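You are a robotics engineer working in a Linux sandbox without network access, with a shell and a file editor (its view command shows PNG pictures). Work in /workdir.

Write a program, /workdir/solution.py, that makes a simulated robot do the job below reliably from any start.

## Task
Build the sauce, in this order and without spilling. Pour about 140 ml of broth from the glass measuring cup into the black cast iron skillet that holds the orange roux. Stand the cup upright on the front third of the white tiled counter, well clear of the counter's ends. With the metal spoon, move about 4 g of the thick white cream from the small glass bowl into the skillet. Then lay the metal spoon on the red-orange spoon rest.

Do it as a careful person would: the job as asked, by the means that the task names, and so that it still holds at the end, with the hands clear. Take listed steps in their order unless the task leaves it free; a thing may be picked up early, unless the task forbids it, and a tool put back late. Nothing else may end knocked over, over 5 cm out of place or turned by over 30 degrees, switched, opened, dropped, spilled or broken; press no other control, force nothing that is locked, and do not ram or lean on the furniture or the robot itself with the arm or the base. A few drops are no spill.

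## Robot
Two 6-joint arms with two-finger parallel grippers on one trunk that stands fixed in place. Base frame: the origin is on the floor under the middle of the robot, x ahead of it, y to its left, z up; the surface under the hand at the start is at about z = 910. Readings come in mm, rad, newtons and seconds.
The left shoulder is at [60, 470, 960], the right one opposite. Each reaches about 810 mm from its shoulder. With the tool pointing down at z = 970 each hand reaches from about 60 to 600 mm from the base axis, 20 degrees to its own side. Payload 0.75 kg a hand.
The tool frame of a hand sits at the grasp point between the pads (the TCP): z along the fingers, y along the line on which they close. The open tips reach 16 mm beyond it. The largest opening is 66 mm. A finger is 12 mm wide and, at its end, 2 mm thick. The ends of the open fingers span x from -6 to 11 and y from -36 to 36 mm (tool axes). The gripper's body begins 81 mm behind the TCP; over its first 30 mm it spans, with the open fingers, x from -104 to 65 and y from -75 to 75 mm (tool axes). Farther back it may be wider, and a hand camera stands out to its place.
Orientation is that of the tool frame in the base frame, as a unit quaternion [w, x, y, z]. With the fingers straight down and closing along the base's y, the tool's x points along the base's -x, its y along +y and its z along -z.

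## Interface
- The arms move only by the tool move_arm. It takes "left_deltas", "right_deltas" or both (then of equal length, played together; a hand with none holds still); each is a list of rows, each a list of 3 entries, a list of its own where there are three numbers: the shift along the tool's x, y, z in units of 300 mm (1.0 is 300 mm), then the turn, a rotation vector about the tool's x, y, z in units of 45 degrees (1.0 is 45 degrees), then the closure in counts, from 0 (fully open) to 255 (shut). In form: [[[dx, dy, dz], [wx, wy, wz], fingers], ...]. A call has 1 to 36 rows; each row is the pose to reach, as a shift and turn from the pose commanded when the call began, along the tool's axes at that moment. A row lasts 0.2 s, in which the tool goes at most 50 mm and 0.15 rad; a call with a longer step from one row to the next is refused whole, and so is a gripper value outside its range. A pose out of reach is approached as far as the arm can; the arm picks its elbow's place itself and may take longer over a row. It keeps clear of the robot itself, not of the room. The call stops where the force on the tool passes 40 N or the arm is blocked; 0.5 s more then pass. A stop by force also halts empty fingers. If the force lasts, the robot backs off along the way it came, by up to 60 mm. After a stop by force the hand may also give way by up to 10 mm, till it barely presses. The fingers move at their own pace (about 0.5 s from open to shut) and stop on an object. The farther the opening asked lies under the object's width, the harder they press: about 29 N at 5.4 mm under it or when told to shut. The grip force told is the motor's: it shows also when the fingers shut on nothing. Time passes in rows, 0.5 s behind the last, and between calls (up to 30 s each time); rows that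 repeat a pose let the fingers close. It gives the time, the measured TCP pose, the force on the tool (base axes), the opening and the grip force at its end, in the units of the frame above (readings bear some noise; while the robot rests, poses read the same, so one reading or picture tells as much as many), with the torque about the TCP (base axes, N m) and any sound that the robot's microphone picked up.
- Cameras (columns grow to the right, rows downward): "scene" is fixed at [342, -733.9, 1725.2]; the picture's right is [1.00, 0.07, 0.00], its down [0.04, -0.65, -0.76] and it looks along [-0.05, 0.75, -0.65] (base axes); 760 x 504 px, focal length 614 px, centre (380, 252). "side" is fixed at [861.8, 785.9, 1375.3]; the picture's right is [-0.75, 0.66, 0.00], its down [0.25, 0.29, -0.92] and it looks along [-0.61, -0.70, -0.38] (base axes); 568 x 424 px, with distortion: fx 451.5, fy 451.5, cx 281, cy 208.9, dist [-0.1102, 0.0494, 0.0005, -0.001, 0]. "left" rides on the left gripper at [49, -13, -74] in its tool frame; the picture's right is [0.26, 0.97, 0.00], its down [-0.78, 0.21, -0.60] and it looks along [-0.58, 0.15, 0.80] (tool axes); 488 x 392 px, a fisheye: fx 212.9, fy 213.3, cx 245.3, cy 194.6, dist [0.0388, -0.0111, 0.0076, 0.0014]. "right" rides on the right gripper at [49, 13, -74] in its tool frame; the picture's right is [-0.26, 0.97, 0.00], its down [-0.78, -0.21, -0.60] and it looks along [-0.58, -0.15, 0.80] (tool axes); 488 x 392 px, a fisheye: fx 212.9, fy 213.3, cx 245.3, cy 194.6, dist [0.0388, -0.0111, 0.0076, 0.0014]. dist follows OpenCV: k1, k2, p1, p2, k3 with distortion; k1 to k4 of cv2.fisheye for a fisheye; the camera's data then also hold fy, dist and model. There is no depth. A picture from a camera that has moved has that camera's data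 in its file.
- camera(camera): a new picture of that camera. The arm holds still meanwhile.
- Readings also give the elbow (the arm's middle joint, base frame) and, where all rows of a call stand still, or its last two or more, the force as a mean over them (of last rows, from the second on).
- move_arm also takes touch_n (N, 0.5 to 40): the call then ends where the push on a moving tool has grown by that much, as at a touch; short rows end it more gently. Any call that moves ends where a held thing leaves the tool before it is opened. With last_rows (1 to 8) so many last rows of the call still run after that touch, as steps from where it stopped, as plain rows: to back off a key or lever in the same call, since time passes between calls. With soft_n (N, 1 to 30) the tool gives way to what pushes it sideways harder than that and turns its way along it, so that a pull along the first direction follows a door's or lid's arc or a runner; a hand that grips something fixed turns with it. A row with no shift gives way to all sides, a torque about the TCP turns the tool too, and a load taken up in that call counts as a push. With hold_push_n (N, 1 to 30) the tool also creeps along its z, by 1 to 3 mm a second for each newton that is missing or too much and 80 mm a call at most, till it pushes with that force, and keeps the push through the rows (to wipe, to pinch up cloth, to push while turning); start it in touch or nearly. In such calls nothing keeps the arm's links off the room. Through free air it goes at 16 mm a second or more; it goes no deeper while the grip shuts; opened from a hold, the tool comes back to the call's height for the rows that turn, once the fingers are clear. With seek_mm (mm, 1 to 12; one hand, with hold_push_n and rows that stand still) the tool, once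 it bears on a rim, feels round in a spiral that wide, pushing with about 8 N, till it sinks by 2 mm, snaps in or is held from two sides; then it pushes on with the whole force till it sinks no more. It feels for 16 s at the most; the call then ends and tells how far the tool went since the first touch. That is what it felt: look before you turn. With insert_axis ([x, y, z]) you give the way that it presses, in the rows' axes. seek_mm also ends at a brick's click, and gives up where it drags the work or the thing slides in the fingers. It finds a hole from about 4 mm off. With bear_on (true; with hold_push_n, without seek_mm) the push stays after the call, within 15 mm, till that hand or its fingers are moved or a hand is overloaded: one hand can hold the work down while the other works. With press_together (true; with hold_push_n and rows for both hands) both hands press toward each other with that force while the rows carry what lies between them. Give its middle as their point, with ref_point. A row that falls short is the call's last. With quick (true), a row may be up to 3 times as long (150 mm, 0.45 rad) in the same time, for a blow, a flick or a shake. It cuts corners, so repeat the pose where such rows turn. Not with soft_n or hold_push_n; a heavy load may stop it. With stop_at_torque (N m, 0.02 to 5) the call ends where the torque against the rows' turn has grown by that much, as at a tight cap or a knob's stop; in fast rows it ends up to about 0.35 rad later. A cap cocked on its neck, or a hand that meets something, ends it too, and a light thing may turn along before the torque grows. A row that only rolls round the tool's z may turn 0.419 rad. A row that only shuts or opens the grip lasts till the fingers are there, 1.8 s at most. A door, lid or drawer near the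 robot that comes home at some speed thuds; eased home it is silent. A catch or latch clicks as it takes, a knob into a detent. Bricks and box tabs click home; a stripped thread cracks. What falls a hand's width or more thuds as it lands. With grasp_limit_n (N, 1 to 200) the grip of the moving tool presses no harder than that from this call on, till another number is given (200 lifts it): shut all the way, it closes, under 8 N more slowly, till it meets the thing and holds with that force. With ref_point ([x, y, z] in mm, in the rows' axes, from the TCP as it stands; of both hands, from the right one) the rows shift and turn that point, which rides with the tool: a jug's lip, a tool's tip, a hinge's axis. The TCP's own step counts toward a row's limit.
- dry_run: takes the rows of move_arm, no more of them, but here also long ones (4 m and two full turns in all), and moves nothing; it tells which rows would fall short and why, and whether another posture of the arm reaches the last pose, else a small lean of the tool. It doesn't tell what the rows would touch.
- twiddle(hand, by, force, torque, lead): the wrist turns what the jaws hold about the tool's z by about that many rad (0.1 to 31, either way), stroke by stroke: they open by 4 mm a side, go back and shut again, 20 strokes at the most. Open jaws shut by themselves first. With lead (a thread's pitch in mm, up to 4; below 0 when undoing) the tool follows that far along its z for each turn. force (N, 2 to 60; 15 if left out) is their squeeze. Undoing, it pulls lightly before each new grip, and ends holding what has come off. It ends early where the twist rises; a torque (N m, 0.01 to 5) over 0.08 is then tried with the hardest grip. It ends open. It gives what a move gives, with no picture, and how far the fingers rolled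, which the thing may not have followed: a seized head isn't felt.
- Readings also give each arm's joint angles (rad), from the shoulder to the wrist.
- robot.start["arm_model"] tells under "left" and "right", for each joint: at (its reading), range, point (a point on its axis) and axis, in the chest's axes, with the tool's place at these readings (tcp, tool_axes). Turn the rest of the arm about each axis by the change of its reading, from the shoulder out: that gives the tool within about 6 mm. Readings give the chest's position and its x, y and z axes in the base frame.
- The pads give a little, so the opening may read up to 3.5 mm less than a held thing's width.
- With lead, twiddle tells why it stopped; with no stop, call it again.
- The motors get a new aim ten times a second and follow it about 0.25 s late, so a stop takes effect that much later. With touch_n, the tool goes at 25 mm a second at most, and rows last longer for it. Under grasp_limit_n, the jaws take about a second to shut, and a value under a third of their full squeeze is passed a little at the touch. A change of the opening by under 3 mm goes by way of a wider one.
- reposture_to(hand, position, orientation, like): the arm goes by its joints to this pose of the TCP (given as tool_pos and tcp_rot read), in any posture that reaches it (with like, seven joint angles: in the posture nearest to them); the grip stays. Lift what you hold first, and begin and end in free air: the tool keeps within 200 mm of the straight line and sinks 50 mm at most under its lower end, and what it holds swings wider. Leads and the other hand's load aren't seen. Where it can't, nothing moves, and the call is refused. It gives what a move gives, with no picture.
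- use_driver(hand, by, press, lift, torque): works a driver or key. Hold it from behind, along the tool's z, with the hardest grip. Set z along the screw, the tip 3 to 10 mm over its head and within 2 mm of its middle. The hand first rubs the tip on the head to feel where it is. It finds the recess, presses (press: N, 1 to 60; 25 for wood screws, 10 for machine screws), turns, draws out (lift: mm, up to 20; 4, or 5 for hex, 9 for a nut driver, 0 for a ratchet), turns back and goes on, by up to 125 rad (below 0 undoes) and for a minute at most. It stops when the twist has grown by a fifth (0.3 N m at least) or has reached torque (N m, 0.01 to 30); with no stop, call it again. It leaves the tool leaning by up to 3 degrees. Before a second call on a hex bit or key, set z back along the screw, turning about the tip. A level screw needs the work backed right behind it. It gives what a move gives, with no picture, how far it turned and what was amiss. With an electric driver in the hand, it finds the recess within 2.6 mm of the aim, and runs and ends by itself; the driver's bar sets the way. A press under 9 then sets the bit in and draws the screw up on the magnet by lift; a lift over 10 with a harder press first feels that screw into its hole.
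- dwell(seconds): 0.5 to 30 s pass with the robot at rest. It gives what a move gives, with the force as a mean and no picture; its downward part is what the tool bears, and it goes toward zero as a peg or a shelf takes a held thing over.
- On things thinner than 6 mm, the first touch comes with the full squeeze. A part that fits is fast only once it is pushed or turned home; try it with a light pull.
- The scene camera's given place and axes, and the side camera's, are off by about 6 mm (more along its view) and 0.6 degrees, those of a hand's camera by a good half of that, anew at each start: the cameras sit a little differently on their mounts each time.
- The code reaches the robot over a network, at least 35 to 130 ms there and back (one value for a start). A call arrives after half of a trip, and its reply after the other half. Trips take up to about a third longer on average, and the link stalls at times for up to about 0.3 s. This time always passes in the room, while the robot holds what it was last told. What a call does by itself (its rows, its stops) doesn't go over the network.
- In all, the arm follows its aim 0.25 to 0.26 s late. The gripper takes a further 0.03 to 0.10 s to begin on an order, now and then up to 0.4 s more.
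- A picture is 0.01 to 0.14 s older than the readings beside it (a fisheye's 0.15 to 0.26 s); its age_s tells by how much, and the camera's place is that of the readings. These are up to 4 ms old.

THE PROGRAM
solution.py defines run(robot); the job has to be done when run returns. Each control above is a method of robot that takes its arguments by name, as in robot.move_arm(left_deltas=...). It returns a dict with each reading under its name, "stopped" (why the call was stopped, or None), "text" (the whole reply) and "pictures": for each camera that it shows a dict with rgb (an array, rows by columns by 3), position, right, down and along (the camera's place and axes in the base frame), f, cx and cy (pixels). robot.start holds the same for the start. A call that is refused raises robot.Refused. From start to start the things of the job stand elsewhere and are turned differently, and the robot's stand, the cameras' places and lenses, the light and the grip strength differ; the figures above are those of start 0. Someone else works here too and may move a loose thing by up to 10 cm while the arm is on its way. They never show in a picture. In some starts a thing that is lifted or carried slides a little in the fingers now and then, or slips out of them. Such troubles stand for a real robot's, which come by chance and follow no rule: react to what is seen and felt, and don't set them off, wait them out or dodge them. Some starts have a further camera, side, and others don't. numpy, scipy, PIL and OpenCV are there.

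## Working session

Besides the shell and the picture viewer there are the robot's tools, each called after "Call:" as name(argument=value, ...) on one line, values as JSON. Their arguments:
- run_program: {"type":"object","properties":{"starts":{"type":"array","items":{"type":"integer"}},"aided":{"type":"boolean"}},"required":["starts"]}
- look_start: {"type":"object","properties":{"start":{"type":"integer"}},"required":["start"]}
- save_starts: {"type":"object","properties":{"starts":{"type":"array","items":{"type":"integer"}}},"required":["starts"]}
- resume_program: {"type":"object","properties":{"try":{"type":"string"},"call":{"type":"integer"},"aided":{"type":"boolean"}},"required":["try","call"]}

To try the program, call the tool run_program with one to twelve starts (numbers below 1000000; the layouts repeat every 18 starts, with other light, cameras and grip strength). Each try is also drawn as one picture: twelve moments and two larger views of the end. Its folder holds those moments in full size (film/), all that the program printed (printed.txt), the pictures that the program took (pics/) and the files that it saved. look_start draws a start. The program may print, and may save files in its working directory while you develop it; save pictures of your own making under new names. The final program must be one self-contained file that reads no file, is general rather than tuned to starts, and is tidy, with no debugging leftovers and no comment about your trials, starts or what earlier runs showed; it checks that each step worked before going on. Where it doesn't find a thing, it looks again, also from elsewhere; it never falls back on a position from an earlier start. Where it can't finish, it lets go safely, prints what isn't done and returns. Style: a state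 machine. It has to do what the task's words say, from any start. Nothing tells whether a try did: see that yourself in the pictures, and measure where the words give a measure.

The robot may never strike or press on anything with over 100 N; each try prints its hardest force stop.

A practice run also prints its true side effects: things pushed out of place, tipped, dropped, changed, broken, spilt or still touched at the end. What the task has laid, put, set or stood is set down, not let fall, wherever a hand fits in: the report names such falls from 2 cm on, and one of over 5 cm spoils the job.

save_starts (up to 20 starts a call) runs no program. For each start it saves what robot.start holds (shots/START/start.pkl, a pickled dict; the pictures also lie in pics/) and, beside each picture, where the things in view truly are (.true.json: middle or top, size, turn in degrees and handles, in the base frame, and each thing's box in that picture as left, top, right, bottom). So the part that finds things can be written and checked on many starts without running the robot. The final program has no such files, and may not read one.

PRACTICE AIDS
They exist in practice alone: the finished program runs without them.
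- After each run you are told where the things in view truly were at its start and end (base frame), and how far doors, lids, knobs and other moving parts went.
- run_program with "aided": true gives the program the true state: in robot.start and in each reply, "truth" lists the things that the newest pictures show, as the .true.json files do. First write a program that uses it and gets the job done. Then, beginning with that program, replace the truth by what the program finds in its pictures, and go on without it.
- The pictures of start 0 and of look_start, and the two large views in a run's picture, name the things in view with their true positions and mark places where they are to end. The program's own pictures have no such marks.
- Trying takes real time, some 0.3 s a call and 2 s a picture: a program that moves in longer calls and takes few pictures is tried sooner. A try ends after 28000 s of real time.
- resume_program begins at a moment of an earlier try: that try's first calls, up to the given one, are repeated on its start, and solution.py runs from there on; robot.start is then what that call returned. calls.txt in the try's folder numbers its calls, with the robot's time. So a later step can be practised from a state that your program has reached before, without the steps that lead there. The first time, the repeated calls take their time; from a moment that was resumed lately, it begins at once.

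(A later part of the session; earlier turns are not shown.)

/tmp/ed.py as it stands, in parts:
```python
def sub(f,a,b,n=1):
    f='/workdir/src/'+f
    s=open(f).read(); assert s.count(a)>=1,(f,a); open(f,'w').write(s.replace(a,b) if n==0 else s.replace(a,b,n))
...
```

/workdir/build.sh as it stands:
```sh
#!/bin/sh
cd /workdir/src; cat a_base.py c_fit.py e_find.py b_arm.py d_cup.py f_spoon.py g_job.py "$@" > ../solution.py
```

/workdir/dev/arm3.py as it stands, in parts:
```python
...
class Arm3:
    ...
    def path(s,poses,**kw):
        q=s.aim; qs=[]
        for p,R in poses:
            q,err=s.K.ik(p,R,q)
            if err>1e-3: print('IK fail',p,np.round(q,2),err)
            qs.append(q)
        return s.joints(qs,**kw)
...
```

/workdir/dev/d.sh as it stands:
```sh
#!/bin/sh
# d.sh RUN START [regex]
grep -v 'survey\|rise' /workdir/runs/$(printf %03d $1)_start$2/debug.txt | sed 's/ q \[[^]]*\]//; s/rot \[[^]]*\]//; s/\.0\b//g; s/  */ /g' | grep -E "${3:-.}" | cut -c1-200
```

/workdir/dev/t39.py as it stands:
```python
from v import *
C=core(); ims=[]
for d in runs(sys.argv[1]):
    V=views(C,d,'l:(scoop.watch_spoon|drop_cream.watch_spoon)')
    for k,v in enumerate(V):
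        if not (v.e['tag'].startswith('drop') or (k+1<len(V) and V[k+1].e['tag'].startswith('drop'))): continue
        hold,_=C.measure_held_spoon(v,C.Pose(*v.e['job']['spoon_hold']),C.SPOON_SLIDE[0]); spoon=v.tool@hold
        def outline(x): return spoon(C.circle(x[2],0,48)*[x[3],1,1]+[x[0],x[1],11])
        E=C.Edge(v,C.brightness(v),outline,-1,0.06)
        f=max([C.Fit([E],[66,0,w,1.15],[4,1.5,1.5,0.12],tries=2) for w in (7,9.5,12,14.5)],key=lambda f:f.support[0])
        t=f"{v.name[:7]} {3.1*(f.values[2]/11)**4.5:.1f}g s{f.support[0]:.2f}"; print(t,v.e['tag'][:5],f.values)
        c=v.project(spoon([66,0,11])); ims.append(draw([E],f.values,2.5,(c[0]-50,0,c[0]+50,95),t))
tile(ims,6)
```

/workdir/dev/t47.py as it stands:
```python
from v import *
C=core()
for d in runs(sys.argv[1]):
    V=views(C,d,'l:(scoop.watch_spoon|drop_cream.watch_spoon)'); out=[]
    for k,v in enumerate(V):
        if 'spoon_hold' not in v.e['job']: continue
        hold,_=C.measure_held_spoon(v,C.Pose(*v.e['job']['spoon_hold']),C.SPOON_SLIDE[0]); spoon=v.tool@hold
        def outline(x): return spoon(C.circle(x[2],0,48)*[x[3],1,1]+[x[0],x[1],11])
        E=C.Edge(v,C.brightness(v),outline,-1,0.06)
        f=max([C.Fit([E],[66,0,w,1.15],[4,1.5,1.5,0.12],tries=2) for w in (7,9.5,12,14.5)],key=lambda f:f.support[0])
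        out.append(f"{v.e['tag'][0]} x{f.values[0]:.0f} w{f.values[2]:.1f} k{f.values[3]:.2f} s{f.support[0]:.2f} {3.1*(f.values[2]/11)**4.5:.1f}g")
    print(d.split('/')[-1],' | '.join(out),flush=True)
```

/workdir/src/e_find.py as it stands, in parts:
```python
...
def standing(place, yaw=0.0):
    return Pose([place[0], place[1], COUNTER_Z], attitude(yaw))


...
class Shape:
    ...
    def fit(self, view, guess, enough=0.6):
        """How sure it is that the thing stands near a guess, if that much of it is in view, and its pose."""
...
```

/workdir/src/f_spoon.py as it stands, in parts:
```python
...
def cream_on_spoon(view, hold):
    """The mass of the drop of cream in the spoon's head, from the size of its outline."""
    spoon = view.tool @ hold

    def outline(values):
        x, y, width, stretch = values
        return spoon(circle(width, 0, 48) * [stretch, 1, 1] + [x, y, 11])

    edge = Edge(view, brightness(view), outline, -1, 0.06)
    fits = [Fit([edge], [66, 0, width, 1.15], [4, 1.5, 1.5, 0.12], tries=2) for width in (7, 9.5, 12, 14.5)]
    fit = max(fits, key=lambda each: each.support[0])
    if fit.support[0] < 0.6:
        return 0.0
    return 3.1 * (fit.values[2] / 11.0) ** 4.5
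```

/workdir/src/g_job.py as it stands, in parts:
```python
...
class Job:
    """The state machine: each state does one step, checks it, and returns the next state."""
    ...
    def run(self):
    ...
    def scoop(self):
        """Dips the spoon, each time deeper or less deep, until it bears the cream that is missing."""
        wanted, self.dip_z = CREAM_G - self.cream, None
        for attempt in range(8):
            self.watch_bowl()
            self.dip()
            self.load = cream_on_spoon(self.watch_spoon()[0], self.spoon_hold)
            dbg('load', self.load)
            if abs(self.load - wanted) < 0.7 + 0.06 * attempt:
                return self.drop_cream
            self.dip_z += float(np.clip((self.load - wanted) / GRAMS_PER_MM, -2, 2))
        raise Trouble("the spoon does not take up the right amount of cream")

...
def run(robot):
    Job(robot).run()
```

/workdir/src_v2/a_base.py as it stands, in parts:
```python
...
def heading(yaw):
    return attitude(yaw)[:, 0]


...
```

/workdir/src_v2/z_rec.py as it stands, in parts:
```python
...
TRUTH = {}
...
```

Call:
run_program(starts=[106,14,104,100,101,102,105,2], aided=true)

```text
start 106: the program ran to its end; ended at 94 s after 55 calls; force stops 0; side effects: spilled 4 ml or g; dessert spoon is still touched; something was spilt; picture: runs/042_start106/film.png
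truly, at the start (base frame, mm): measuring cup middle [420.0, -360.0, 959.0], turned -135.0 degrees; cast iron skillet middle [365.0, -185.0, 935.0], turned -135.0 degrees; front counter top [400.0, -270.0, 910.0], turned -90.0 degrees; spoon middle [364.0, 165.0, 919.0], turned -7.0 degrees; prep bowl middle [430.0, 60.0, 932.0], turned -90.0 degrees; spoon rest middle [410.0, 335.0, 917.0], turned -90.0 degrees; stove oven dial middle [312.0, 635.0, 833.0], turned to 0.0 degrees (shut 0.0, open 260.0); burner grate middle [480.0, 715.0, 909.0], turned -90.0 degrees
truly, at the end (base frame, mm): measuring cup middle [420.0, -360.0, 959.0], turned -135.0 degrees; cast iron skillet middle [365.0, -185.0, 935.0], turned -135.0 degrees; front counter top [400.0, -270.0, 910.0], turned -90.0 degrees; spoon middle [301.0, 176.0, 1023.0], turned -11.0 degrees; prep bowl middle [430.0, 60.0, 932.0], turned -90.0 degrees; spoon rest middle [410.0, 335.0, 917.0], turned -90.0 degrees; top drawer middle [506.0, 280.0, 780.0], slid to 0.0 (shut 0.0, open 475.0); sausage slice middle [695.0, 276.0, 935.0], turned -23.0 degrees; sausage half slice middle [706.0, 212.0, 935.0], turned -178.0 degrees; sausage half slice middle [711.0, 256.0, 934.0], turned 100.0 degrees; shrimp piece middle [720.0, 145.0, 936.0], turned 179.0 degrees; sausage half slice middle [727.0, 204.0, 935.0], turned 178.0 degrees; shrimp piece middle [728.0, 128.0, 935.0], turned 176.0 degrees; shrimp piece middle [724.0, 91.0, 935.0], turned -102.0 degrees; shrimp piece middle [734.0, 161.0, 936.0], turned 179.0 degrees; shrimp piece middle [733.0, 111.0, 936.0], turned 176.0 degrees
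truly, parts that move: stove oven dial turns from 0 (shut) to 260 (open) degrees: 0 at the start, 0 to 0 on the way, 0 at the end; top drawer slides from 0 (shut) to 475 (open) mm: 0 at the start, 0 to 0 on the way, 0 at the end; second drawer slides from 0 (shut) to 475 (open) mm: 0 at the start, 0 to 0 on the way, 0 at the end
RES 4.12 4.12 4.15
wall 395 began 01:58:24

start 14: the program ran to its end; ended at 87 s after 53 calls; force stops 0; side effects: spilled 4 ml or g; dessert spoon is still touched; something was spilt; picture: runs/042_start14/film.png
truly, at the start (base frame, mm): measuring cup middle [420.0, -210.0, 959.0], turned -135.0 degrees; cast iron skillet middle [365.0, -35.0, 935.0], turned -135.0 degrees; front counter top [400.0, -120.0, 910.0], turned -90.0 degrees; spoon middle [443.0, 355.0, 919.0], turned -23.0 degrees; prep bowl middle [430.0, 210.0, 932.0], turned -90.0 degrees; spoon rest middle [410.0, 485.0, 917.0], turned -90.0 degrees; roasted chilli middle [596.0, -441.0, 938.0], turned -52.0 degrees; roasted chilli middle [593.0, -546.0, 938.0], turned 50.0 degrees; roasted chilli middle [666.0, -461.0, 939.0], turned -110.0 degrees; roasted chilli middle [659.0, -575.0, 938.0], turned 125.0 degrees; wooden board middle [665.0, -565.0, 919.0], turned -89.0 degrees
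truly, at the end (base frame, mm): measuring cup middle [420.0, -210.0, 959.0], turned -135.0 degrees; cast iron skillet middle [365.0, -35.0, 935.0], turned -135.0 degrees; front counter top [400.0, -120.0, 910.0], turned -90.0 degrees; spoon middle [382.0, 333.0, 1022.0], turned 18.0 degrees; prep bowl middle [430.0, 210.0, 932.0], turned -90.0 degrees; spoon rest middle [410.0, 485.0, 917.0], turned -90.0 degrees; sausage slice middle [695.0, 427.0, 935.0], turned -23.0 degrees; sausage half slice middle [706.0, 362.0, 935.0], turned -178.0 degrees; sausage half slice middle [711.0, 406.0, 934.0], turned 100.0 degrees; shrimp piece middle [720.0, 295.0, 936.0], turned 179.0 degrees; sausage half slice middle [727.0, 354.0, 935.0], turned 178.0 degrees; shrimp piece middle [728.0, 278.0, 935.0], turned 176.0 degrees; shrimp piece middle [734.0, 311.0, 936.0], turned 179.0 degrees; shrimp piece middle [724.0, 242.0, 935.0], turned -102.0 degrees; shrimp piece middle [739.0, 329.0, 935.0], turned -179.0 degrees; sausage slice middle [722.0, 445.0, 934.0], turned 44.0 degrees
truly, parts that move: top drawer slides from 0 (shut) to 475 (open) mm: 0 at the start, 0 to 0 on the way, 0 at the end
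RES 3.35 3.08 3.29
wall 313 began 01:58:21

start 104: the program ran to its end; ended at 91 s after 54 calls; force stops 0; side effects: spilled 4 ml or g; dessert spoon is still touched; something was spilt; picture: runs/042_start104/film.png
truly, at the start (base frame, mm): measuring cup middle [420.0, -210.0, 959.0], turned -135.0 degrees; cast iron skillet middle [365.0, -35.0, 935.0], turned -135.0 degrees; front counter top [400.0, -120.0, 910.0], turned -90.0 degrees; spoon middle [443.0, 355.0, 919.0], turned -23.0 degrees; prep bowl middle [430.0, 210.0, 932.0], turned -90.0 degrees; spoon rest middle [410.0, 485.0, 917.0], turned -90.0 degrees; roasted chilli middle [596.0, -441.0, 938.0], turned -52.0 degrees; roasted chilli middle [593.0, -546.0, 938.0], turned 50.0 degrees; roasted chilli middle [666.0, -461.0, 939.0], turned -110.0 degrees; roasted chilli middle [659.0, -575.0, 938.0], turned 125.0 degrees; wooden board middle [665.0, -565.0, 919.0], turned -89.0 degrees
truly, at the end (base frame, mm): measuring cup middle [420.0, -210.0, 959.0], turned -135.0 degrees; cast iron skillet middle [365.0, -35.0, 935.0], turned -135.0 degrees; front counter top [400.0, -120.0, 910.0], turned -90.0 degrees; spoon middle [383.0, 335.0, 1021.0], turned 18.0 degrees; prep bowl middle [430.0, 210.0, 932.0], turned -90.0 degrees; spoon rest middle [410.0, 485.0, 917.0], turned -90.0 degrees; top drawer middle [505.0, 430.0, 780.0], slid to 0.0 (shut 0.0, open 475.0); sausage slice middle [695.0, 427.0, 935.0], turned -23.0 degrees; sausage half slice middle [706.0, 362.0, 935.0], turned -178.0 degrees; sausage half slice middle [711.0, 406.0, 934.0], turned 100.0 degrees; shrimp piece middle [720.0, 295.0, 936.0], turned 179.0 degrees; sausage half slice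 middle [727.0, 354.0, 935.0], turned 178.0 degrees; shrimp piece middle [728.0, 278.0, 935.0], turned 176.0 degrees; shrimp piece middle [734.0, 311.0, 936.0], turned 179.0 degrees; shrimp piece middle [724.0, 242.0, 935.0], turned -102.0 degrees; sausage slice middle [722.0, 445.0, 934.0], turned 44.0 degrees
truly, parts that move: top drawer slides from 0 (shut) to 475 (open) mm: 0 at the start, 0 to 0 on the way, 0 at the end
RES 3.7 3.62 3.44
wall 310 began 01:59:53

start 100: the program ran to its end; ended at 98 s after 54 calls; force stops 0; side effects: spilled 5 ml or g; dessert spoon is still touched; something was spilt; picture: runs/042_start100/film.png
truly, at the start (base frame, mm): measuring cup middle [420.0, -260.0, 959.0], turned -135.0 degrees; cast iron skillet middle [365.0, -85.0, 935.0], turned -135.0 degrees; front counter top [400.0, -170.0, 910.0], turned -90.0 degrees; spoon middle [370.0, 313.0, 919.0], turned 169.0 degrees; prep bowl middle [430.0, 160.0, 932.0], turned -90.0 degrees; spoon rest middle [398.0, 423.0, 917.0], turned 87.0 degrees; roasted chilli middle [596.0, -491.0, 938.0], turned -52.0 degrees; roasted chilli middle [593.0, -596.0, 938.0], turned 50.0 degrees; roasted chilli middle [666.0, -511.0, 939.0], turned -110.0 degrees; roasted chilli middle [659.0, -625.0, 938.0], turned 125.0 degrees
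truly, at the end (base frame, mm): measuring cup middle [420.0, -260.0, 959.0], turned -135.0 degrees; cast iron skillet middle [365.0, -85.0, 935.0], turned -135.0 degrees; front counter top [400.0, -170.0, 910.0], turned -90.0 degrees; spoon middle [302.0, 303.0, 1023.0], turned 7.0 degrees; prep bowl middle [430.0, 160.0, 932.0], turned -90.0 degrees; spoon rest middle [398.0, 423.0, 917.0], turned 87.0 degrees; top drawer middle [505.0, 380.0, 780.0], slid to 0.0 (shut 0.0, open 475.0); roasted chilli middle [596.0, -491.0, 938.0], turned -52.0 degrees; roasted chilli middle [593.0, -596.0, 938.0], turned 50.0 degrees; sausage slice middle [695.0, 377.0, 935.0], turned -23.0 degrees; sausage half slice middle [706.0, 312.0, 935.0], turned -178.0 degrees; sausage half slice middle [711.0, 356.0, 934.0], turned 100.0 degrees; shrimp piece middle [720.0, 245.0, 936.0], turned 179.0 degrees; roasted chilli middle [666.0, -511.0, 939.0], turned -110.0 degrees; sausage half slice middle [727.0, 304.0, 935.0], turned 178.0 degrees; sausage slice middle [722.0, 395.0, 934.0], turned 44.0 degrees
truly, parts that move: top drawer slides from 0 (shut) to 475 (open) mm: 0 at the start, 0 to 0 on the way, 0 at the end; second drawer slides from 0 (shut) to 475 (open) mm: 0 at the start, 0 to 0 on the way, 0 at the end
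RES 4.31 5.47 4.75
wall 399 began 01:58:20

start 101: the program ran to its end; ended at 45 s after 30 calls; force stops 0; side effects: dessert spoon is still touched; picture: runs/042_start101/film.png
truly, at the start (base frame, mm): measuring cup middle [370.0, -160.0, 959.0], turned -135.0 degrees; cast iron skillet middle [315.0, 15.0, 935.0], turned -135.0 degrees; front counter top [350.0, -70.0, 910.0], turned -90.0 degrees; spoon middle [404.0, 408.0, 919.0], turned 155.0 degrees; prep bowl middle [380.0, 260.0, 932.0], turned -90.0 degrees; spoon rest middle [360.0, 535.0, 917.0], turned -90.0 degrees; roasted chilli middle [543.0, -496.0, 938.0], turned 50.0 degrees; roasted chilli middle [546.0, -391.0, 938.0], turned -52.0 degrees; sausage slice middle [645.0, 477.0, 935.0], turned -23.0 degrees; roasted chilli middle [609.0, -525.0, 938.0], turned 125.0 degrees; sausage half slice middle [661.0, 456.0, 934.0], turned 100.0 degrees; sausage half slice middle [656.0, 412.0, 935.0], turned -178.0 degrees; roasted chilli middle [616.0, -411.0, 939.0], turned -110.0 degrees; sausage slice middle [672.0, 495.0, 934.0], turned 44.0 degrees; sausage slice middle [679.0, 499.0, 941.0], turned -156.0 degrees; wooden board middle [615.0, -515.0, 919.0], turned -89.0 degrees
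truly, at the end (base frame, mm): measuring cup middle [370.0, -160.0, 959.0], turned -135.0 degrees; cast iron skillet middle [315.0, 15.0, 935.0], turned -135.0 degrees; front counter top [350.0, -70.0, 910.0], turned -90.0 degrees; spoon middle [321.0, 323.0, 1051.0], turned 10.0 degrees; prep bowl middle [380.0, 260.0, 932.0], turned -90.0 degrees; spoon rest middle [360.0, 535.0, 917.0], turned -90.0 degrees; roasted chilli middle [543.0, -496.0, 938.0], turned 50.0 degrees; roasted chilli middle [546.0, -391.0, 938.0], turned -52.0 degrees; sausage half slice middle [656.0, 412.0, 935.0], turned -178.0 degrees; shrimp piece middle [670.0, 345.0, 936.0], turned 179.0 degrees; shrimp piece middle [674.0, 292.0, 935.0], turned -102.0 degrees; shrimp piece middle [678.0, 328.0, 935.0], turned 176.0 degrees; sausage slice middle [645.0, 477.0, 935.0], turned -23.0 degrees; shrimp piece middle [681.0, 269.0, 936.0], turned -61.0 degrees; sausage half slice middle [661.0, 456.0, 934.0], turned 100.0 degrees; sausage half slice middle [677.0, 404.0, 935.0], turned 178.0 degrees
Traceback (most recent call last):
  File "solution.py", line 1601, in run
    _run(Recorder(robot))
    ~~~~^^^^^^^^^^^^^^^^^
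  File "solution.py", line 1619, in _run
    state = state()
  File "solution.py", line 1422, in scoop
    self.watch_bowl()
    ~~~~~~~~~~~~~~~^^
  File "solution.py", line 1397, in watch_bowl
    self.bowl = self.find(BOWL, [self.watch_spoon()[1]], self.bowl, 0.4)
                                 ~~~~~~~~~~~~~~~~^^
  File "solution.py", line 1372, in watch_spoon
    raise Trouble("the spoon has turned in the fingers")
<run_path>.Trouble: the spoon has turned in the fingers

wall 136 began 01:59:56

start 102: the program ran to its end; ended at 84 s after 49 calls; force stops 0; side effects: spilled 4 ml or g; dessert spoon is still touched; something was spilt; picture: runs/042_start102/film.png
truly, at the start (base frame, mm): measuring cup middle [420.0, -160.0, 959.0], turned -135.0 degrees; cast iron skillet middle [365.0, 15.0, 935.0], turned -135.0 degrees; front counter top [400.0, -70.0, 910.0], turned -90.0 degrees; spoon middle [386.0, 420.0, 919.0], turned 165.0 degrees; prep bowl middle [430.0, 260.0, 932.0], turned -90.0 degrees; spoon rest middle [410.0, 535.0, 917.0], turned -90.0 degrees; roasted chilli middle [593.0, -496.0, 938.0], turned 50.0 degrees; roasted chilli middle [596.0, -391.0, 938.0], turned -52.0 degrees; roasted chilli middle [659.0, -525.0, 938.0], turned 125.0 degrees; top drawer middle [505.0, 480.0, 780.0], slid to 0.0 (shut 0.0, open 475.0); roasted chilli middle [666.0, -411.0, 939.0], turned -110.0 degrees; sausage slice middle [695.0, 477.0, 935.0], turned -23.0 degrees; wooden board middle [665.0, -515.0, 919.0], turned -89.0 degrees; sausage half slice middle [706.0, 412.0, 935.0], turned -178.0 degrees; sausage half slice middle [711.0, 456.0, 934.0], turned 100.0 degrees
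truly, at the end (base frame, mm): measuring cup middle [420.0, -160.0, 959.0], turned -135.0 degrees; cast iron skillet middle [365.0, 15.0, 935.0], turned -135.0 degrees; front counter top [400.0, -70.0, 910.0], turned -90.0 degrees; spoon middle [325.0, 393.0, 1026.0], turned 25.0 degrees; prep bowl middle [430.0, 260.0, 932.0], turned -90.0 degrees; spoon rest middle [410.0, 535.0, 917.0], turned -90.0 degrees; roasted chilli middle [593.0, -496.0, 938.0], turned 50.0 degrees; roasted chilli middle [596.0, -391.0, 938.0], turned -52.0 degrees; sausage slice middle [695.0, 477.0, 935.0], turned -23.0 degrees; sausage half slice middle [706.0, 412.0, 935.0], turned -178.0 degrees; sausage half slice middle [711.0, 456.0, 934.0], turned 100.0 degrees; shrimp piece middle [720.0, 345.0, 936.0], turned 179.0 degrees; sausage half slice middle [727.0, 404.0, 935.0], turned 178.0 degrees; shrimp piece middle [728.0, 328.0, 935.0], turned 176.0 degrees; shrimp piece middle [734.0, 361.0, 936.0], turned 179.0 degrees; sausage slice middle [722.0, 495.0, 934.0], turned 44.0 degrees
truly, parts that move: top drawer slides from 0 (shut) to 475 (open) mm: 0 at the start, 0 to 0 on the way, 0 at the end
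RES 4.21 0.0 4.88
wall 321 began 01:58:05

start 105: the program ran to its end; ended at 71 s after 41 calls; force stops 0; side effects: spilled 5 ml or g; dessert spoon is still touched; something was spilt; picture: runs/042_start105/film.png
truly, at the start (base frame, mm): measuring cup middle [370.0, -210.0, 959.0], turned -135.0 degrees; cast iron skillet middle [315.0, -35.0, 935.0], turned -135.0 degrees; front counter top [350.0, -120.0, 910.0], turned -90.0 degrees; spoon middle [375.0, 319.0, 919.0], turned 6.0 degrees; prep bowl middle [380.0, 210.0, 932.0], turned -90.0 degrees; spoon rest middle [378.0, 474.0, 917.0], turned 90.0 degrees; roasted chilli middle [546.0, -441.0, 938.0], turned -52.0 degrees; roasted chilli middle [543.0, -546.0, 938.0], turned 50.0 degrees; roasted chilli middle [616.0, -461.0, 939.0], turned -110.0 degrees; roasted chilli middle [609.0, -575.0, 938.0], turned 125.0 degrees; wooden board middle [615.0, -565.0, 919.0], turned -89.0 degrees; sausage half slice middle [656.0, 362.0, 935.0], turned -178.0 degrees; shrimp piece middle [670.0, 295.0, 936.0], turned 179.0 degrees; shrimp piece middle [674.0, 242.0, 935.0], turned -102.0 degrees; shrimp piece middle [678.0, 278.0, 935.0], turned 176.0 degrees; sausage slice middle [645.0, 427.0, 935.0], turned -23.0 degrees
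truly, at the end (base frame, mm): measuring cup middle [370.0, -210.0, 959.0], turned -135.0 degrees; cast iron skillet middle [315.0, -35.0, 935.0], turned -135.0 degrees; front counter top [350.0, -120.0, 910.0], turned -90.0 degrees; spoon middle [312.0, 309.0, 1023.0], turned 9.0 degrees; prep bowl middle [380.0, 210.0, 932.0], turned -90.0 degrees; spoon rest middle [378.0, 474.0, 917.0], turned 90.0 degrees; roasted chilli middle [546.0, -441.0, 938.0], turned -52.0 degrees; roasted chilli middle [543.0, -546.0, 938.0], turned 50.0 degrees; sausage half slice middle [656.0, 362.0, 935.0], turned -178.0 degrees; sausage slice middle [645.0, 427.0, 935.0], turned -23.0 degrees; shrimp piece middle [670.0, 295.0, 936.0], turned 179.0 degrees; sausage half slice middle [661.0, 406.0, 934.0], turned 100.0 degrees; shrimp piece middle [678.0, 278.0, 935.0], turned 176.0 degrees; sausage half slice middle [677.0, 354.0, 935.0], turned 178.0 degrees; shrimp piece middle [674.0, 242.0, 935.0], turned -102.0 degrees; shrimp piece middle [684.0, 311.0, 936.0], turned 179.0 degrees
truly, parts that move: top drawer slides from 0 (shut) to 475 (open) mm: 0 at the start, 0 to 0 on the way, 0 at the end
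RES 3.87 4.95 3.81
wall 248 began 02:00:00

start 2: the program ran to its end; ended at 85 s after 52 calls; force stops 0; side effects: spilled 4 ml or g; dessert spoon is still touched; something was spilt; picture: runs/042_start2/film.png
truly, at the start (base frame, mm): measuring cup middle [370.0, -160.0, 959.0], turned -135.0 degrees; cast iron skillet middle [315.0, 15.0, 935.0], turned -135.0 degrees; front counter top [350.0, -70.0, 910.0], turned -90.0 degrees; spoon middle [340.0, 390.0, 919.0], turned -90.0 degrees; prep bowl middle [380.0, 260.0, 932.0], turned -90.0 degrees; spoon rest middle [423.0, 471.0, 917.0], turned -1.0 degrees; roasted chilli middle [543.0, -496.0, 938.0], turned 50.0 degrees; roasted chilli middle [546.0, -391.0, 938.0], turned -52.0 degrees; roasted chilli middle [609.0, -525.0, 938.0], turned 125.0 degrees; roasted chilli middle [616.0, -411.0, 939.0], turned -110.0 degrees; wooden board middle [615.0, -515.0, 919.0], turned -89.0 degrees; roasted chilli middle [678.0, -512.0, 937.0], turned 68.0 degrees; shrimp piece middle [670.0, 345.0, 936.0], turned 179.0 degrees; shrimp piece middle [674.0, 292.0, 935.0], turned -102.0 degrees; sausage half slice middle [656.0, 412.0, 935.0], turned -178.0 degrees
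truly, at the end (base frame, mm): measuring cup middle [370.0, -160.0, 959.0], turned -135.0 degrees; cast iron skillet middle [315.0, 15.0, 935.0], turned -135.0 degrees; front counter top [350.0, -70.0, 910.0], turned -90.0 degrees; spoon middle [260.0, 386.0, 1021.0], turned 20.0 degrees; prep bowl middle [380.0, 260.0, 932.0], turned -90.0 degrees; spoon rest middle [423.0, 471.0, 917.0], turned -1.0 degrees; top drawer middle [455.0, 480.0, 780.0], slid to 0.0 (shut 0.0, open 475.0); roasted chilli middle [543.0, -496.0, 938.0], turned 50.0 degrees; roasted chilli middle [546.0, -391.0, 938.0], turned -52.0 degrees; roasted chilli middle [609.0, -525.0, 938.0], turned 125.0 degrees; roasted chilli middle [616.0, -411.0, 939.0], turned -110.0 degrees; wooden board middle [615.0, -515.0, 919.0], turned -89.0 degrees; sausage slice middle [645.0, 477.0, 935.0], turned -23.0 degrees; sausage half slice middle [656.0, 412.0, 935.0], turned -178.0 degrees; sausage half slice middle [661.0, 456.0, 934.0], turned 100.0 degrees; shrimp piece middle [670.0, 345.0, 936.0], turned 179.0 degrees
truly, parts that move: top drawer slides from 0 (shut) to 475 (open) mm: 0 at the start, 0 to 0 on the way, 0 at the end; second drawer slides from 0 (shut) to 475 (open) mm: 0 at the start, 0 to 0 on the way, 0 at the end
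RES 3.81 3.66 3.75
wall 290 began 01:59:42
```

```bash
cd /workdir; dev/d.sh 42 101 | tail -22; cd dev; python t47.py 42; python t39.py 42 > /dev/null; cp m1.png m2.png; python v.py 42:101 'watch_spoon' 3 1
```

```text
 #26 t=38.4 w4 l pinch_spoon aim [ 406.9 410.9 1045. ] err [-0.3 1.3 -1.4] F [-0.5, -1.4, -9.3] w 3 ([402, 410, 1050], 155, 44, 976)
 #27 t=39.6 w2 l scoop.watch_bowl.move_left aim [ 406.8 410.9 1055. ] err [ 0.2 -0.8 -1.6] F [-0.9, 0.5, -10] w 3 ([402, 408, 1059], 155, 44, 986)
 #28 t=43.9 w8 l scoop.watch_bowl.move_left aim [ 333.8 323.4 1055. ] err [-1. 0.2 3.4] F [11.8, -7.2, 5.7] w 3 ([320, 323, 1064], 10, 54, 983)
 #29 t=45.1 w5 l scoop.watch_bowl.move_left aim [ 333.8 323.4 1045.7] err [0.4 0.4 0.1] F [0.4, -2.2, 6.9] w 3 ([321, 323, 1052], 10, 54, 970)
 [pic 10 call 30 left scoop.watch_bowl.watch_spoon] ([321, 323, 1051], 10, 54, 970)
spoon 0.18 3 [91.98 -1.93 1.19] 8.54 9.39
>>> Traceback (most recent call last):
 File "solution.py", line 1601, in run
 _run(Recorder(robot))
 ~~~~^^^^^^^^^^^^^^^^^
 File "solution.py", line 1619, in _run
 state = state()
 File "solution.py", line 1422, in scoop
 self.watch_bowl()
 ~~~~~~~~~~~~~~~^^
 File "solution.py", line 1397, in watch_bowl
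 self.bowl = self.find(BOWL, [self.watch_spoon()[1]], self.bowl, 0.4)
 ~~~~~~~~~~~~~~~~^^
 File "solution.py", line 1372, in watch_spoon
 raise Trouble("the spoon has turned in the fingers")
<run_path>.Trouble: the spoon has turned in the fingers
>>> wall 136 began 01:59:56
042_start2 s x74 w11.5 k1.30 s0.79 3.8g
042_start14 s x76 w11.2 k1.29 s0.78 3.3g
042_start100 s x76 w10.8 k1.25 s0.73 2.9g | s x76 w10.9 k1.30 s0.66 2.9g | s x75 w11.8 k1.32 s0.71 4.3g
042_start101 
042_start102 s x77 w10.3 k1.29 s0.70 2.3g | s x75 w11.8 k1.28 s0.84 4.2g
042_start104 s x76 w10.9 k1.28 s0.66 3.0g | s x75 w11.4 k1.30 s0.71 3.7g
042_start105 s x74 w11.6 k1.34 s0.80 3.9g
042_start106 s x71 w14.2 k1.40 s0.71 9.6g | s x77 w10.2 k1.27 s0.76 2.2g | s x74 w11.7 k1.26 s0.73 4.1gTraceback (most recent call last):
  File "/workdir/dev/t39.py", line 13, in <module>
    tile(ims,6)
    ~~~~^^^^^^^
  File "/workdir/dev/v.py", line 21, in tile
    h=max(i.shape[0] for i in ims); w=max(i.shape[1] for i in ims)
ValueError: max() iterable argument is empty
```

View /workdir/dev/m1.png

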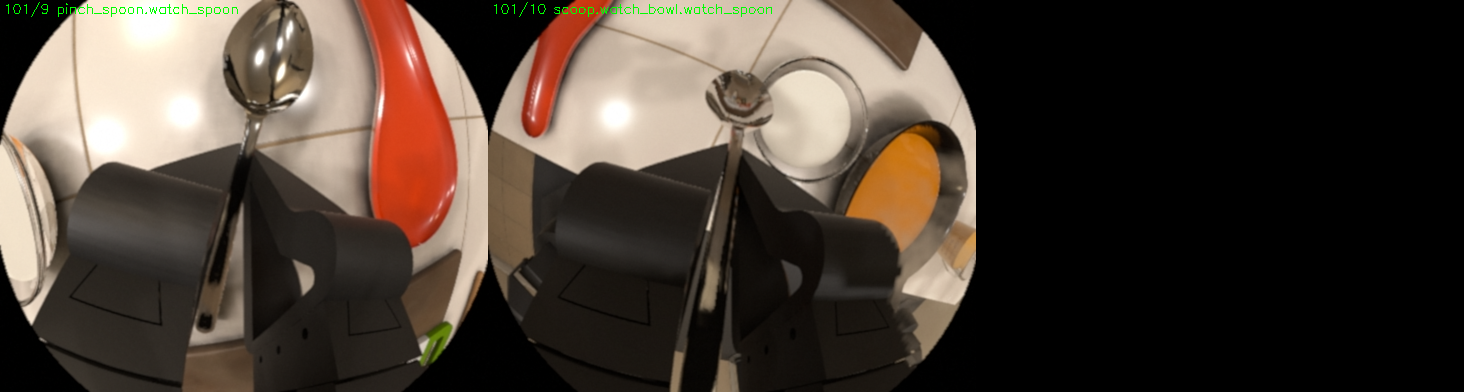

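```bash
cd /workdir; dev/d.sh 42 101 | grep -B12 -A1 '#26 ' | cut -c1-170; echo; dev/d.sh 41 101 'watch |held|>>>|spoon 0' | cut -c1-150
python - <<'E'
import sys; sys.path.insert(0,'dev')
from ed import *
sub('f_spoon.py','return 3.1 * (fit.values[2] / 11.0) ** 4.5','return 3.35 * (fit.values[2] / 11.0) ** 4.5')
sub('g_job.py','abs(self.load - wanted) < 0.7 + 0.06 * attempt','abs(self.load - wanted) < 0.55 + 0.08 * attempt')
E
cat > src/x9.py <<'E'


def _run(robot):
    job = Job(robot); arm = job.left
    job.park = lambda a: None
    t = TRUTH['cast iron skillet']
    job.left_pan = standing(np.array(t['centre'][:2]) - 66 * heading(t['yaw'])[:2])
    job.cup_place = np.array(TRUTH['prep bowl']['centre']) * [1, 0, 1] - [20, 250, 0]
    job.undone = job.undone[-2:]
    job.run()
E
./build.sh z_rec.py x9.py
```

```text
 [pic 7 call 17 left take_spoon.<genexpr>.look_at_spoon] ([404, 408, 919], 155, 0, 910)
lying 45 0.73 [410.9 409.12 909.07] 154.68 [389.05 259.17 907.69] 23.94 0
 #18 t=29 w2 l take_spoon.<genexpr>.look_at_spoon.move_left aim [406.9 411. 942.8] err [0.3 1.1 1.1] F [4.2, 0, 6.4] w 21.8 ([404, 408, 919], 155, 0, 910)
 #19 t=30 w1 l take_spoon.<genexpr>.look_at_spoon aim [406.9 411. 942.8] err [-0.2 -0.7 -0.4] F [-8.7, 2.2, -0.7] w 21.8 ([404, 408, 919], 155, 0, 910)
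 [pic 8 call 20 left take_spoon.<genexpr>.look_at_spoon] ([404, 408, 919], 155, 0, 910)
lying 16 0.65 [410.95 409.02 909.21] 154.56 [389.05 259.17 907.69] 23.8 0
 #21 t=32.3 w3 l pinch_spoon aim [406.9 410.9 927. ] err [-0.4 -0.1 1.2] F [3.2, -1.7, 6.2] w 21.8 ([404, 408, 919], 155, 0, 910)
 #22 t=33.3 w2 l pinch_spoon aim [406.9 410.9 927. ] err [-0.3 -0.1 -1. ] F [-17.3, 4.1, -2] w 21.8 ([404, 408, 919], 155, 0, 910)
 #23 t=35 w3 l pinch_spoon aim [406.9 410.9 927. ] err [-0. -0.2 -0.9] F [-7, 1.9, 1.4] w 3 ([404, 408, 919], 155, 1, 910)
 #24 t=36.4 w3 l pinch_spoon aim [406.9 410.9 945. ] err [-1.1 0.4 -5.6] F [-0.7, 0, -9.5] w 3 ([403, 409, 932], 154, 2, 921)
 [pic 9 call 25 left pinch_spoon.watch_spoon] ([403, 409, 932], 154, 2, 921)
spoon 0.94 3 [94.24 -0.85 15.86] -1.75 1.13
 #26 t=38.4 w4 l pinch_spoon aim [ 406.9 410.9 1045. ] err [-0.3 1.3 -1.4] F [-0.5, -1.4, -9.3] w 3 ([402, 410, 1050], 155, 44, 976)
 #27 t=39.6 w2 l scoop.watch_bowl.move_left aim [ 406.8 410.9 1055. ] err [ 0.2 -0.8 -1.6] F [-0.9, 0.5, -10] w 3 ([402, 408, 1059], 155, 44, 986)

held 0.78 [-46.12 0.13 38.46] 73.7
watch 0.66 4.3 [-46.11 0.13 38.42] 2.97 0.26 73.65 73.71
watch 0.45 4.3 [-45.97 0.12 38.47] 21.04 0.31 73.65 73.64
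watch 0.59 4.3 [-45.74 0.15 38.58] 44.97 0.91 51.5 55.19
watch 0.52 4.3 [-45.45 0.13 38.61] 48.72 1.38 44.95 48.7
watch 0.53 4.3 [-45.28 0.08 38.56] 49.39 1.63 43.33 46.72
watch 0.77 4.2 [-45.25 0.05 38.41] -0.16 1.7 46.72 48.51
>>> 139 ml of broth are poured, and the cup stands upright.
spoon 0.92 3 [94.35 -0.4 15.69] -1.51 2.22
spoon 0.94 3 [94.25 -0.53 16. ] -1.85 2.15
spoon 0.84 3 [94.25 -0.46 16.44] -2.17 2.31
spoon 0.78 3.2 [94.29 -0.5 16.11] -2.05 2.27
spoon 0.82 3.2 [94.07 -0.22 16.93] -2.59 2.8
spoon 0.78 3.2 [94.18 -0.21 15.77] -1.86 2.46
spoon 0.68 3.2 [94.11 -0.02 15.72] -1.8 2.08
spoon 0.89 3.2 [94.08 -0.26 16.25] -2.18 1.45
>>> 3.7 g of cream are in the skillet.
spoon 0.94 3.2 [94.13 -0.29 15.41] -1.55 1.03
spoon 0.84 3.2 [94.06 -0.23 15.83] -1.87 1.44
>>> The sauce is built.
>>> wall 2170 began 00:41:06
```

Call:
run_program(starts=[101,3,20,22], aided=true)

```text
start 101: the program ran to its end; ended at 185 s after 110 calls; force stops 0; side effects: none; picture: runs/043_start101/film.png
truly, at the start (base frame, mm): measuring cup middle [370.0, -160.0, 959.0], turned -135.0 degrees; cast iron skillet middle [315.0, 15.0, 935.0], turned -135.0 degrees; front counter top [350.0, -70.0, 910.0], turned -90.0 degrees; spoon middle [404.0, 408.0, 919.0], turned 155.0 degrees; prep bowl middle [380.0, 260.0, 932.0], turned -90.0 degrees; spoon rest middle [360.0, 535.0, 917.0], turned -90.0 degrees; roasted chilli middle [543.0, -496.0, 938.0], turned 50.0 degrees; roasted chilli middle [546.0, -391.0, 938.0], turned -52.0 degrees; sausage slice middle [645.0, 477.0, 935.0], turned -23.0 degrees; roasted chilli middle [609.0, -525.0, 938.0], turned 125.0 degrees; sausage half slice middle [661.0, 456.0, 934.0], turned 100.0 degrees; sausage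 half slice middle [656.0, 412.0, 935.0], turned -178.0 degrees; roasted chilli middle [616.0, -411.0, 939.0], turned -110.0 degrees; sausage slice middle [672.0, 495.0, 934.0], turned 44.0 degrees; sausage slice middle [679.0, 499.0, 941.0], turned -156.0 degrees; wooden board middle [615.0, -515.0, 919.0], turned -89.0 degrees
truly, at the end (base frame, mm): measuring cup middle [370.0, -160.0, 959.0], turned -135.0 degrees; cast iron skillet middle [315.0, 15.0, 935.0], turned -135.0 degrees; front counter top [350.0, -70.0, 910.0], turned -90.0 degrees; spoon middle [357.0, 533.0, 923.0], turned 1.0 degrees; prep bowl middle [380.0, 260.0, 932.0], turned -90.0 degrees; spoon rest middle [360.0, 535.0, 917.0], turned -90.0 degrees; sausage slice middle [645.0, 477.0, 935.0], turned -23.0 degrees; roasted chilli middle [543.0, -496.0, 938.0], turned 50.0 degrees; sausage half slice middle [661.0, 456.0, 934.0], turned 100.0 degrees; sausage slice middle [672.0, 495.0, 934.0], turned 44.0 degrees; sausage slice middle [676.0, 536.0, 934.0], turned 111.0 degrees; sausage slice middle [679.0, 499.0, 941.0], turned -156.0 degrees; roasted chilli middle [546.0, -391.0, 938.0], turned -52.0 degrees; sausage half slice middle [656.0, 412.0, 935.0], turned -178.0 degrees; sausage slice middle [688.0, 453.0, 941.0], turned 3.0 degrees; sausage slice middle [694.0, 457.0, 935.0], turned -123.0 degrees
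truly, parts that move: stove oven dial turns from 0 (shut) to 260 (open) degrees: 0 at the start, 0 to 0 on the way, 0 at the end
scoop: the spoon has turned in the fingers
3.7 g of cream are in the skillet.
The sauce is built.
wall 788 began 02:10:19

start 3: the program ran to its end; ended at 163 s after 109 calls; force stops 2, the hardest at 41 N; side effects: none; picture: runs/043_start3/film.png
truly, at the start (base frame, mm): measuring cup middle [420.0, -260.0, 959.0], turned -135.0 degrees; cast iron skillet middle [365.0, -85.0, 935.0], turned -135.0 degrees; front counter top [400.0, -170.0, 910.0], turned -90.0 degrees; spoon middle [447.0, 331.0, 919.0], turned -166.0 degrees; prep bowl middle [430.0, 160.0, 932.0], turned -90.0 degrees; spoon rest middle [410.0, 435.0, 917.0], turned -90.0 degrees; roasted chilli middle [596.0, -491.0, 938.0], turned -52.0 degrees; roasted chilli middle [593.0, -596.0, 938.0], turned 50.0 degrees; roasted chilli middle [666.0, -511.0, 939.0], turned -110.0 degrees; roasted chilli middle [659.0, -625.0, 938.0], turned 125.0 degrees
truly, at the end (base frame, mm): measuring cup middle [420.0, -260.0, 959.0], turned -135.0 degrees; cast iron skillet middle [365.0, -85.0, 935.0], turned -135.0 degrees; front counter top [400.0, -170.0, 910.0], turned -90.0 degrees; spoon middle [407.0, 438.0, 923.0], turned 3.0 degrees; prep bowl middle [430.0, 160.0, 932.0], turned -90.0 degrees; spoon rest middle [410.0, 435.0, 917.0], turned -90.0 degrees; top drawer middle [505.0, 380.0, 780.0], slid to 0.0 (shut 0.0, open 475.0); sausage slice middle [695.0, 377.0, 935.0], turned -23.0 degrees; sausage half slice middle [711.0, 356.0, 934.0], turned 100.0 degrees; sausage slice middle [722.0, 395.0, 934.0], turned 44.0 degrees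; sausage slice middle [726.0, 436.0, 934.0], turned 111.0 degrees; sausage slice middle [729.0, 399.0, 941.0], turned -156.0 degrees; sausage half slice middle [706.0, 312.0, 935.0], turned -178.0 degrees; sausage slice middle [741.0, 471.0, 934.0], turned -173.0 degrees; sausage slice middle [748.0, 412.0, 947.0], turned -47.0 degrees; sausage slice middle [738.0, 353.0, 941.0], turned 3.0 degrees
truly, parts that move: top drawer slides from 0 (shut) to 475 (open) mm: 0 at the start, 0 to 0 on the way, 0 at the end; stove oven dial turns from 0 (shut) to 260 (open) degrees: 0 at the start, 0 to 0 on the way, 0 at the end
pinch_spoon: the left arm was stopped (stopped in row 2 (left hand): the force on the tool passed its limit at 40 N (the readings are from after the stop); the commanded pose is now the measured one)
3.6 g of cream are in the skillet.
The sauce is built.
wall 653 began 02:10:22

start 20: the program ran to its end; ended at 113 s after 69 calls; force stops 0; side effects: none; picture: runs/043_start20/film.png
truly, at the start (base frame, mm): measuring cup middle [370.0, -160.0, 959.0], turned -135.0 degrees; cast iron skillet middle [315.0, 15.0, 935.0], turned -135.0 degrees; front counter top [350.0, -70.0, 910.0], turned -90.0 degrees; spoon middle [340.0, 390.0, 919.0], turned -90.0 degrees; prep bowl middle [380.0, 260.0, 932.0], turned -90.0 degrees; spoon rest middle [423.0, 471.0, 917.0], turned -1.0 degrees; roasted chilli middle [543.0, -496.0, 938.0], turned 50.0 degrees; roasted chilli middle [546.0, -391.0, 938.0], turned -52.0 degrees; roasted chilli middle [609.0, -525.0, 938.0], turned 125.0 degrees; roasted chilli middle [616.0, -411.0, 939.0], turned -110.0 degrees; wooden board middle [615.0, -515.0, 919.0], turned -89.0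 degrees; shrimp piece middle [674.0, 292.0, 935.0], turned -102.0 degrees; shrimp piece middle [670.0, 345.0, 936.0], turned 179.0 degrees; roasted chilli middle [678.0, -512.0, 937.0], turned 68.0 degrees; shrimp piece middle [681.0, 269.0, 936.0], turned -61.0 degrees; shrimp piece middle [678.0, 328.0, 935.0], turned 176.0 degrees
truly, at the end (base frame, mm): measuring cup middle [370.0, -160.0, 959.0], turned -135.0 degrees; cast iron skillet middle [315.0, 15.0, 935.0], turned -135.0 degrees; front counter top [350.0, -70.0, 910.0], turned -90.0 degrees; spoon middle [426.0, 467.0, 926.0], turned 90.0 degrees; prep bowl middle [380.0, 260.0, 932.0], turned -90.0 degrees; spoon rest middle [423.0, 471.0, 917.0], turned -1.0 degrees; sausage slice middle [645.0, 477.0, 935.0], turned -23.0 degrees; sausage half slice middle [661.0, 456.0, 934.0], turned 100.0 degrees; sausage half slice middle [656.0, 412.0, 935.0], turned -178.0 degrees; sausage slice middle [672.0, 495.0, 934.0], turned 44.0 degrees; top drawer middle [455.0, 480.0, 780.0], slid to 0.0 (shut 0.0, open 475.0); sausage slice middle [679.0, 499.0, 941.0], turned -156.0 degrees; sausage slice middle [676.0, 536.0, 934.0], turned 111.0 degrees; sausage slice middle [688.0, 453.0, 941.0], turned 3.0 degrees; sausage half slice middle [677.0, 404.0, 935.0], turned 178.0 degrees; sausage slice middle [694.0, 457.0, 935.0], turned -123.0 degrees
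truly, parts that move: top drawer slides from 0 (shut) to 475 (open) mm: 0 at the start, 0 to 0 on the way, 0 at the end; second drawer slides from 0 (shut) to 475 (open) mm: 0 at the start, 0 to 0 on the way, 0 at the end
3.6 g of cream are in the skillet.
The sauce is built.
wall 520 began 02:10:21

start 22: the program ran to its end; ended at 255 s after 168 calls; force stops 4, the hardest at 52 N; side effects: none; picture: runs/043_start22/film.png
truly, at the start (base frame, mm): measuring cup middle [370.0, -210.0, 959.0], turned -135.0 degrees; cast iron skillet middle [315.0, -35.0, 935.0], turned -135.0 degrees; front counter top [350.0, -120.0, 910.0], turned -90.0 degrees; spoon middle [297.0, 334.0, 919.0], turned 4.0 degrees; prep bowl middle [380.0, 210.0, 932.0], turned -90.0 degrees; spoon rest middle [385.0, 520.0, 917.0], turned 137.0 degrees; roasted chilli middle [546.0, -441.0, 938.0], turned -52.0 degrees; roasted chilli middle [543.0, -546.0, 938.0], turned 50.0 degrees; roasted chilli middle [616.0, -461.0, 939.0], turned -110.0 degrees; roasted chilli middle [609.0, -575.0, 938.0], turned 125.0 degrees; wooden board middle [615.0, -565.0, 919.0], turned -89.0 degrees; top drawer middle [455.0, 430.0, 780.0], slid to 0.0 (shut 0.0, open 475.0); roasted chilli middle [684.0, -439.0, 936.0], turned -78.0 degrees; sausage half slice middle [656.0, 362.0, 935.0], turned -178.0 degrees; roasted chilli middle [678.0, -562.0, 937.0], turned 68.0 degrees; sausage slice middle [645.0, 427.0, 935.0], turned -23.0 degrees
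truly, at the end (base frame, mm): measuring cup middle [370.0, -210.0, 959.0], turned -135.0 degrees; cast iron skillet middle [315.0, -35.0, 935.0], turned -135.0 degrees; front counter top [350.0, -120.0, 910.0], turned -90.0 degrees; spoon middle [391.0, 520.0, 926.0], turned -133.0 degrees; prep bowl middle [380.0, 210.0, 932.0], turned -90.0 degrees; spoon rest middle [385.0, 520.0, 917.0], turned 137.0 degrees; top drawer middle [455.0, 430.0, 780.0], slid to 0.0 (shut 0.0, open 475.0); sausage slice middle [645.0, 427.0, 935.0], turned -23.0 degrees; sausage slice middle [676.0, 486.0, 934.0], turned 111.0 degrees; sausage slice middle [672.0, 445.0, 934.0], turned 44.0 degrees; sausage slice middle [679.0, 449.0, 941.0], turned -156.0 degrees; sausage half slice middle [661.0, 406.0, 934.0], turned 100.0 degrees; roasted chilli middle [546.0, -441.0, 938.0], turned -52.0 degrees; sausage slice middle [691.0, 521.0, 934.0], turned -173.0 degrees; roasted chilli middle [543.0, -546.0, 938.0], turned 50.0 degrees; sausage slice middle [698.0, 462.0, 947.0], turned -47.0 degrees
truly, parts that move: top drawer slides from 0 (shut) to 475 (open) mm: 0 at the start, 0 to 0 on the way, 0 at the end; second drawer slides from 0 (shut) to 475 (open) mm: 0 at the start, 0 to 0 on the way, 0 at the end
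pinch_spoon: the spoon has turned in the fingers
3.4 g of cream are in the skillet.
The sauce is built.
wall 1036 began 02:10:22
```

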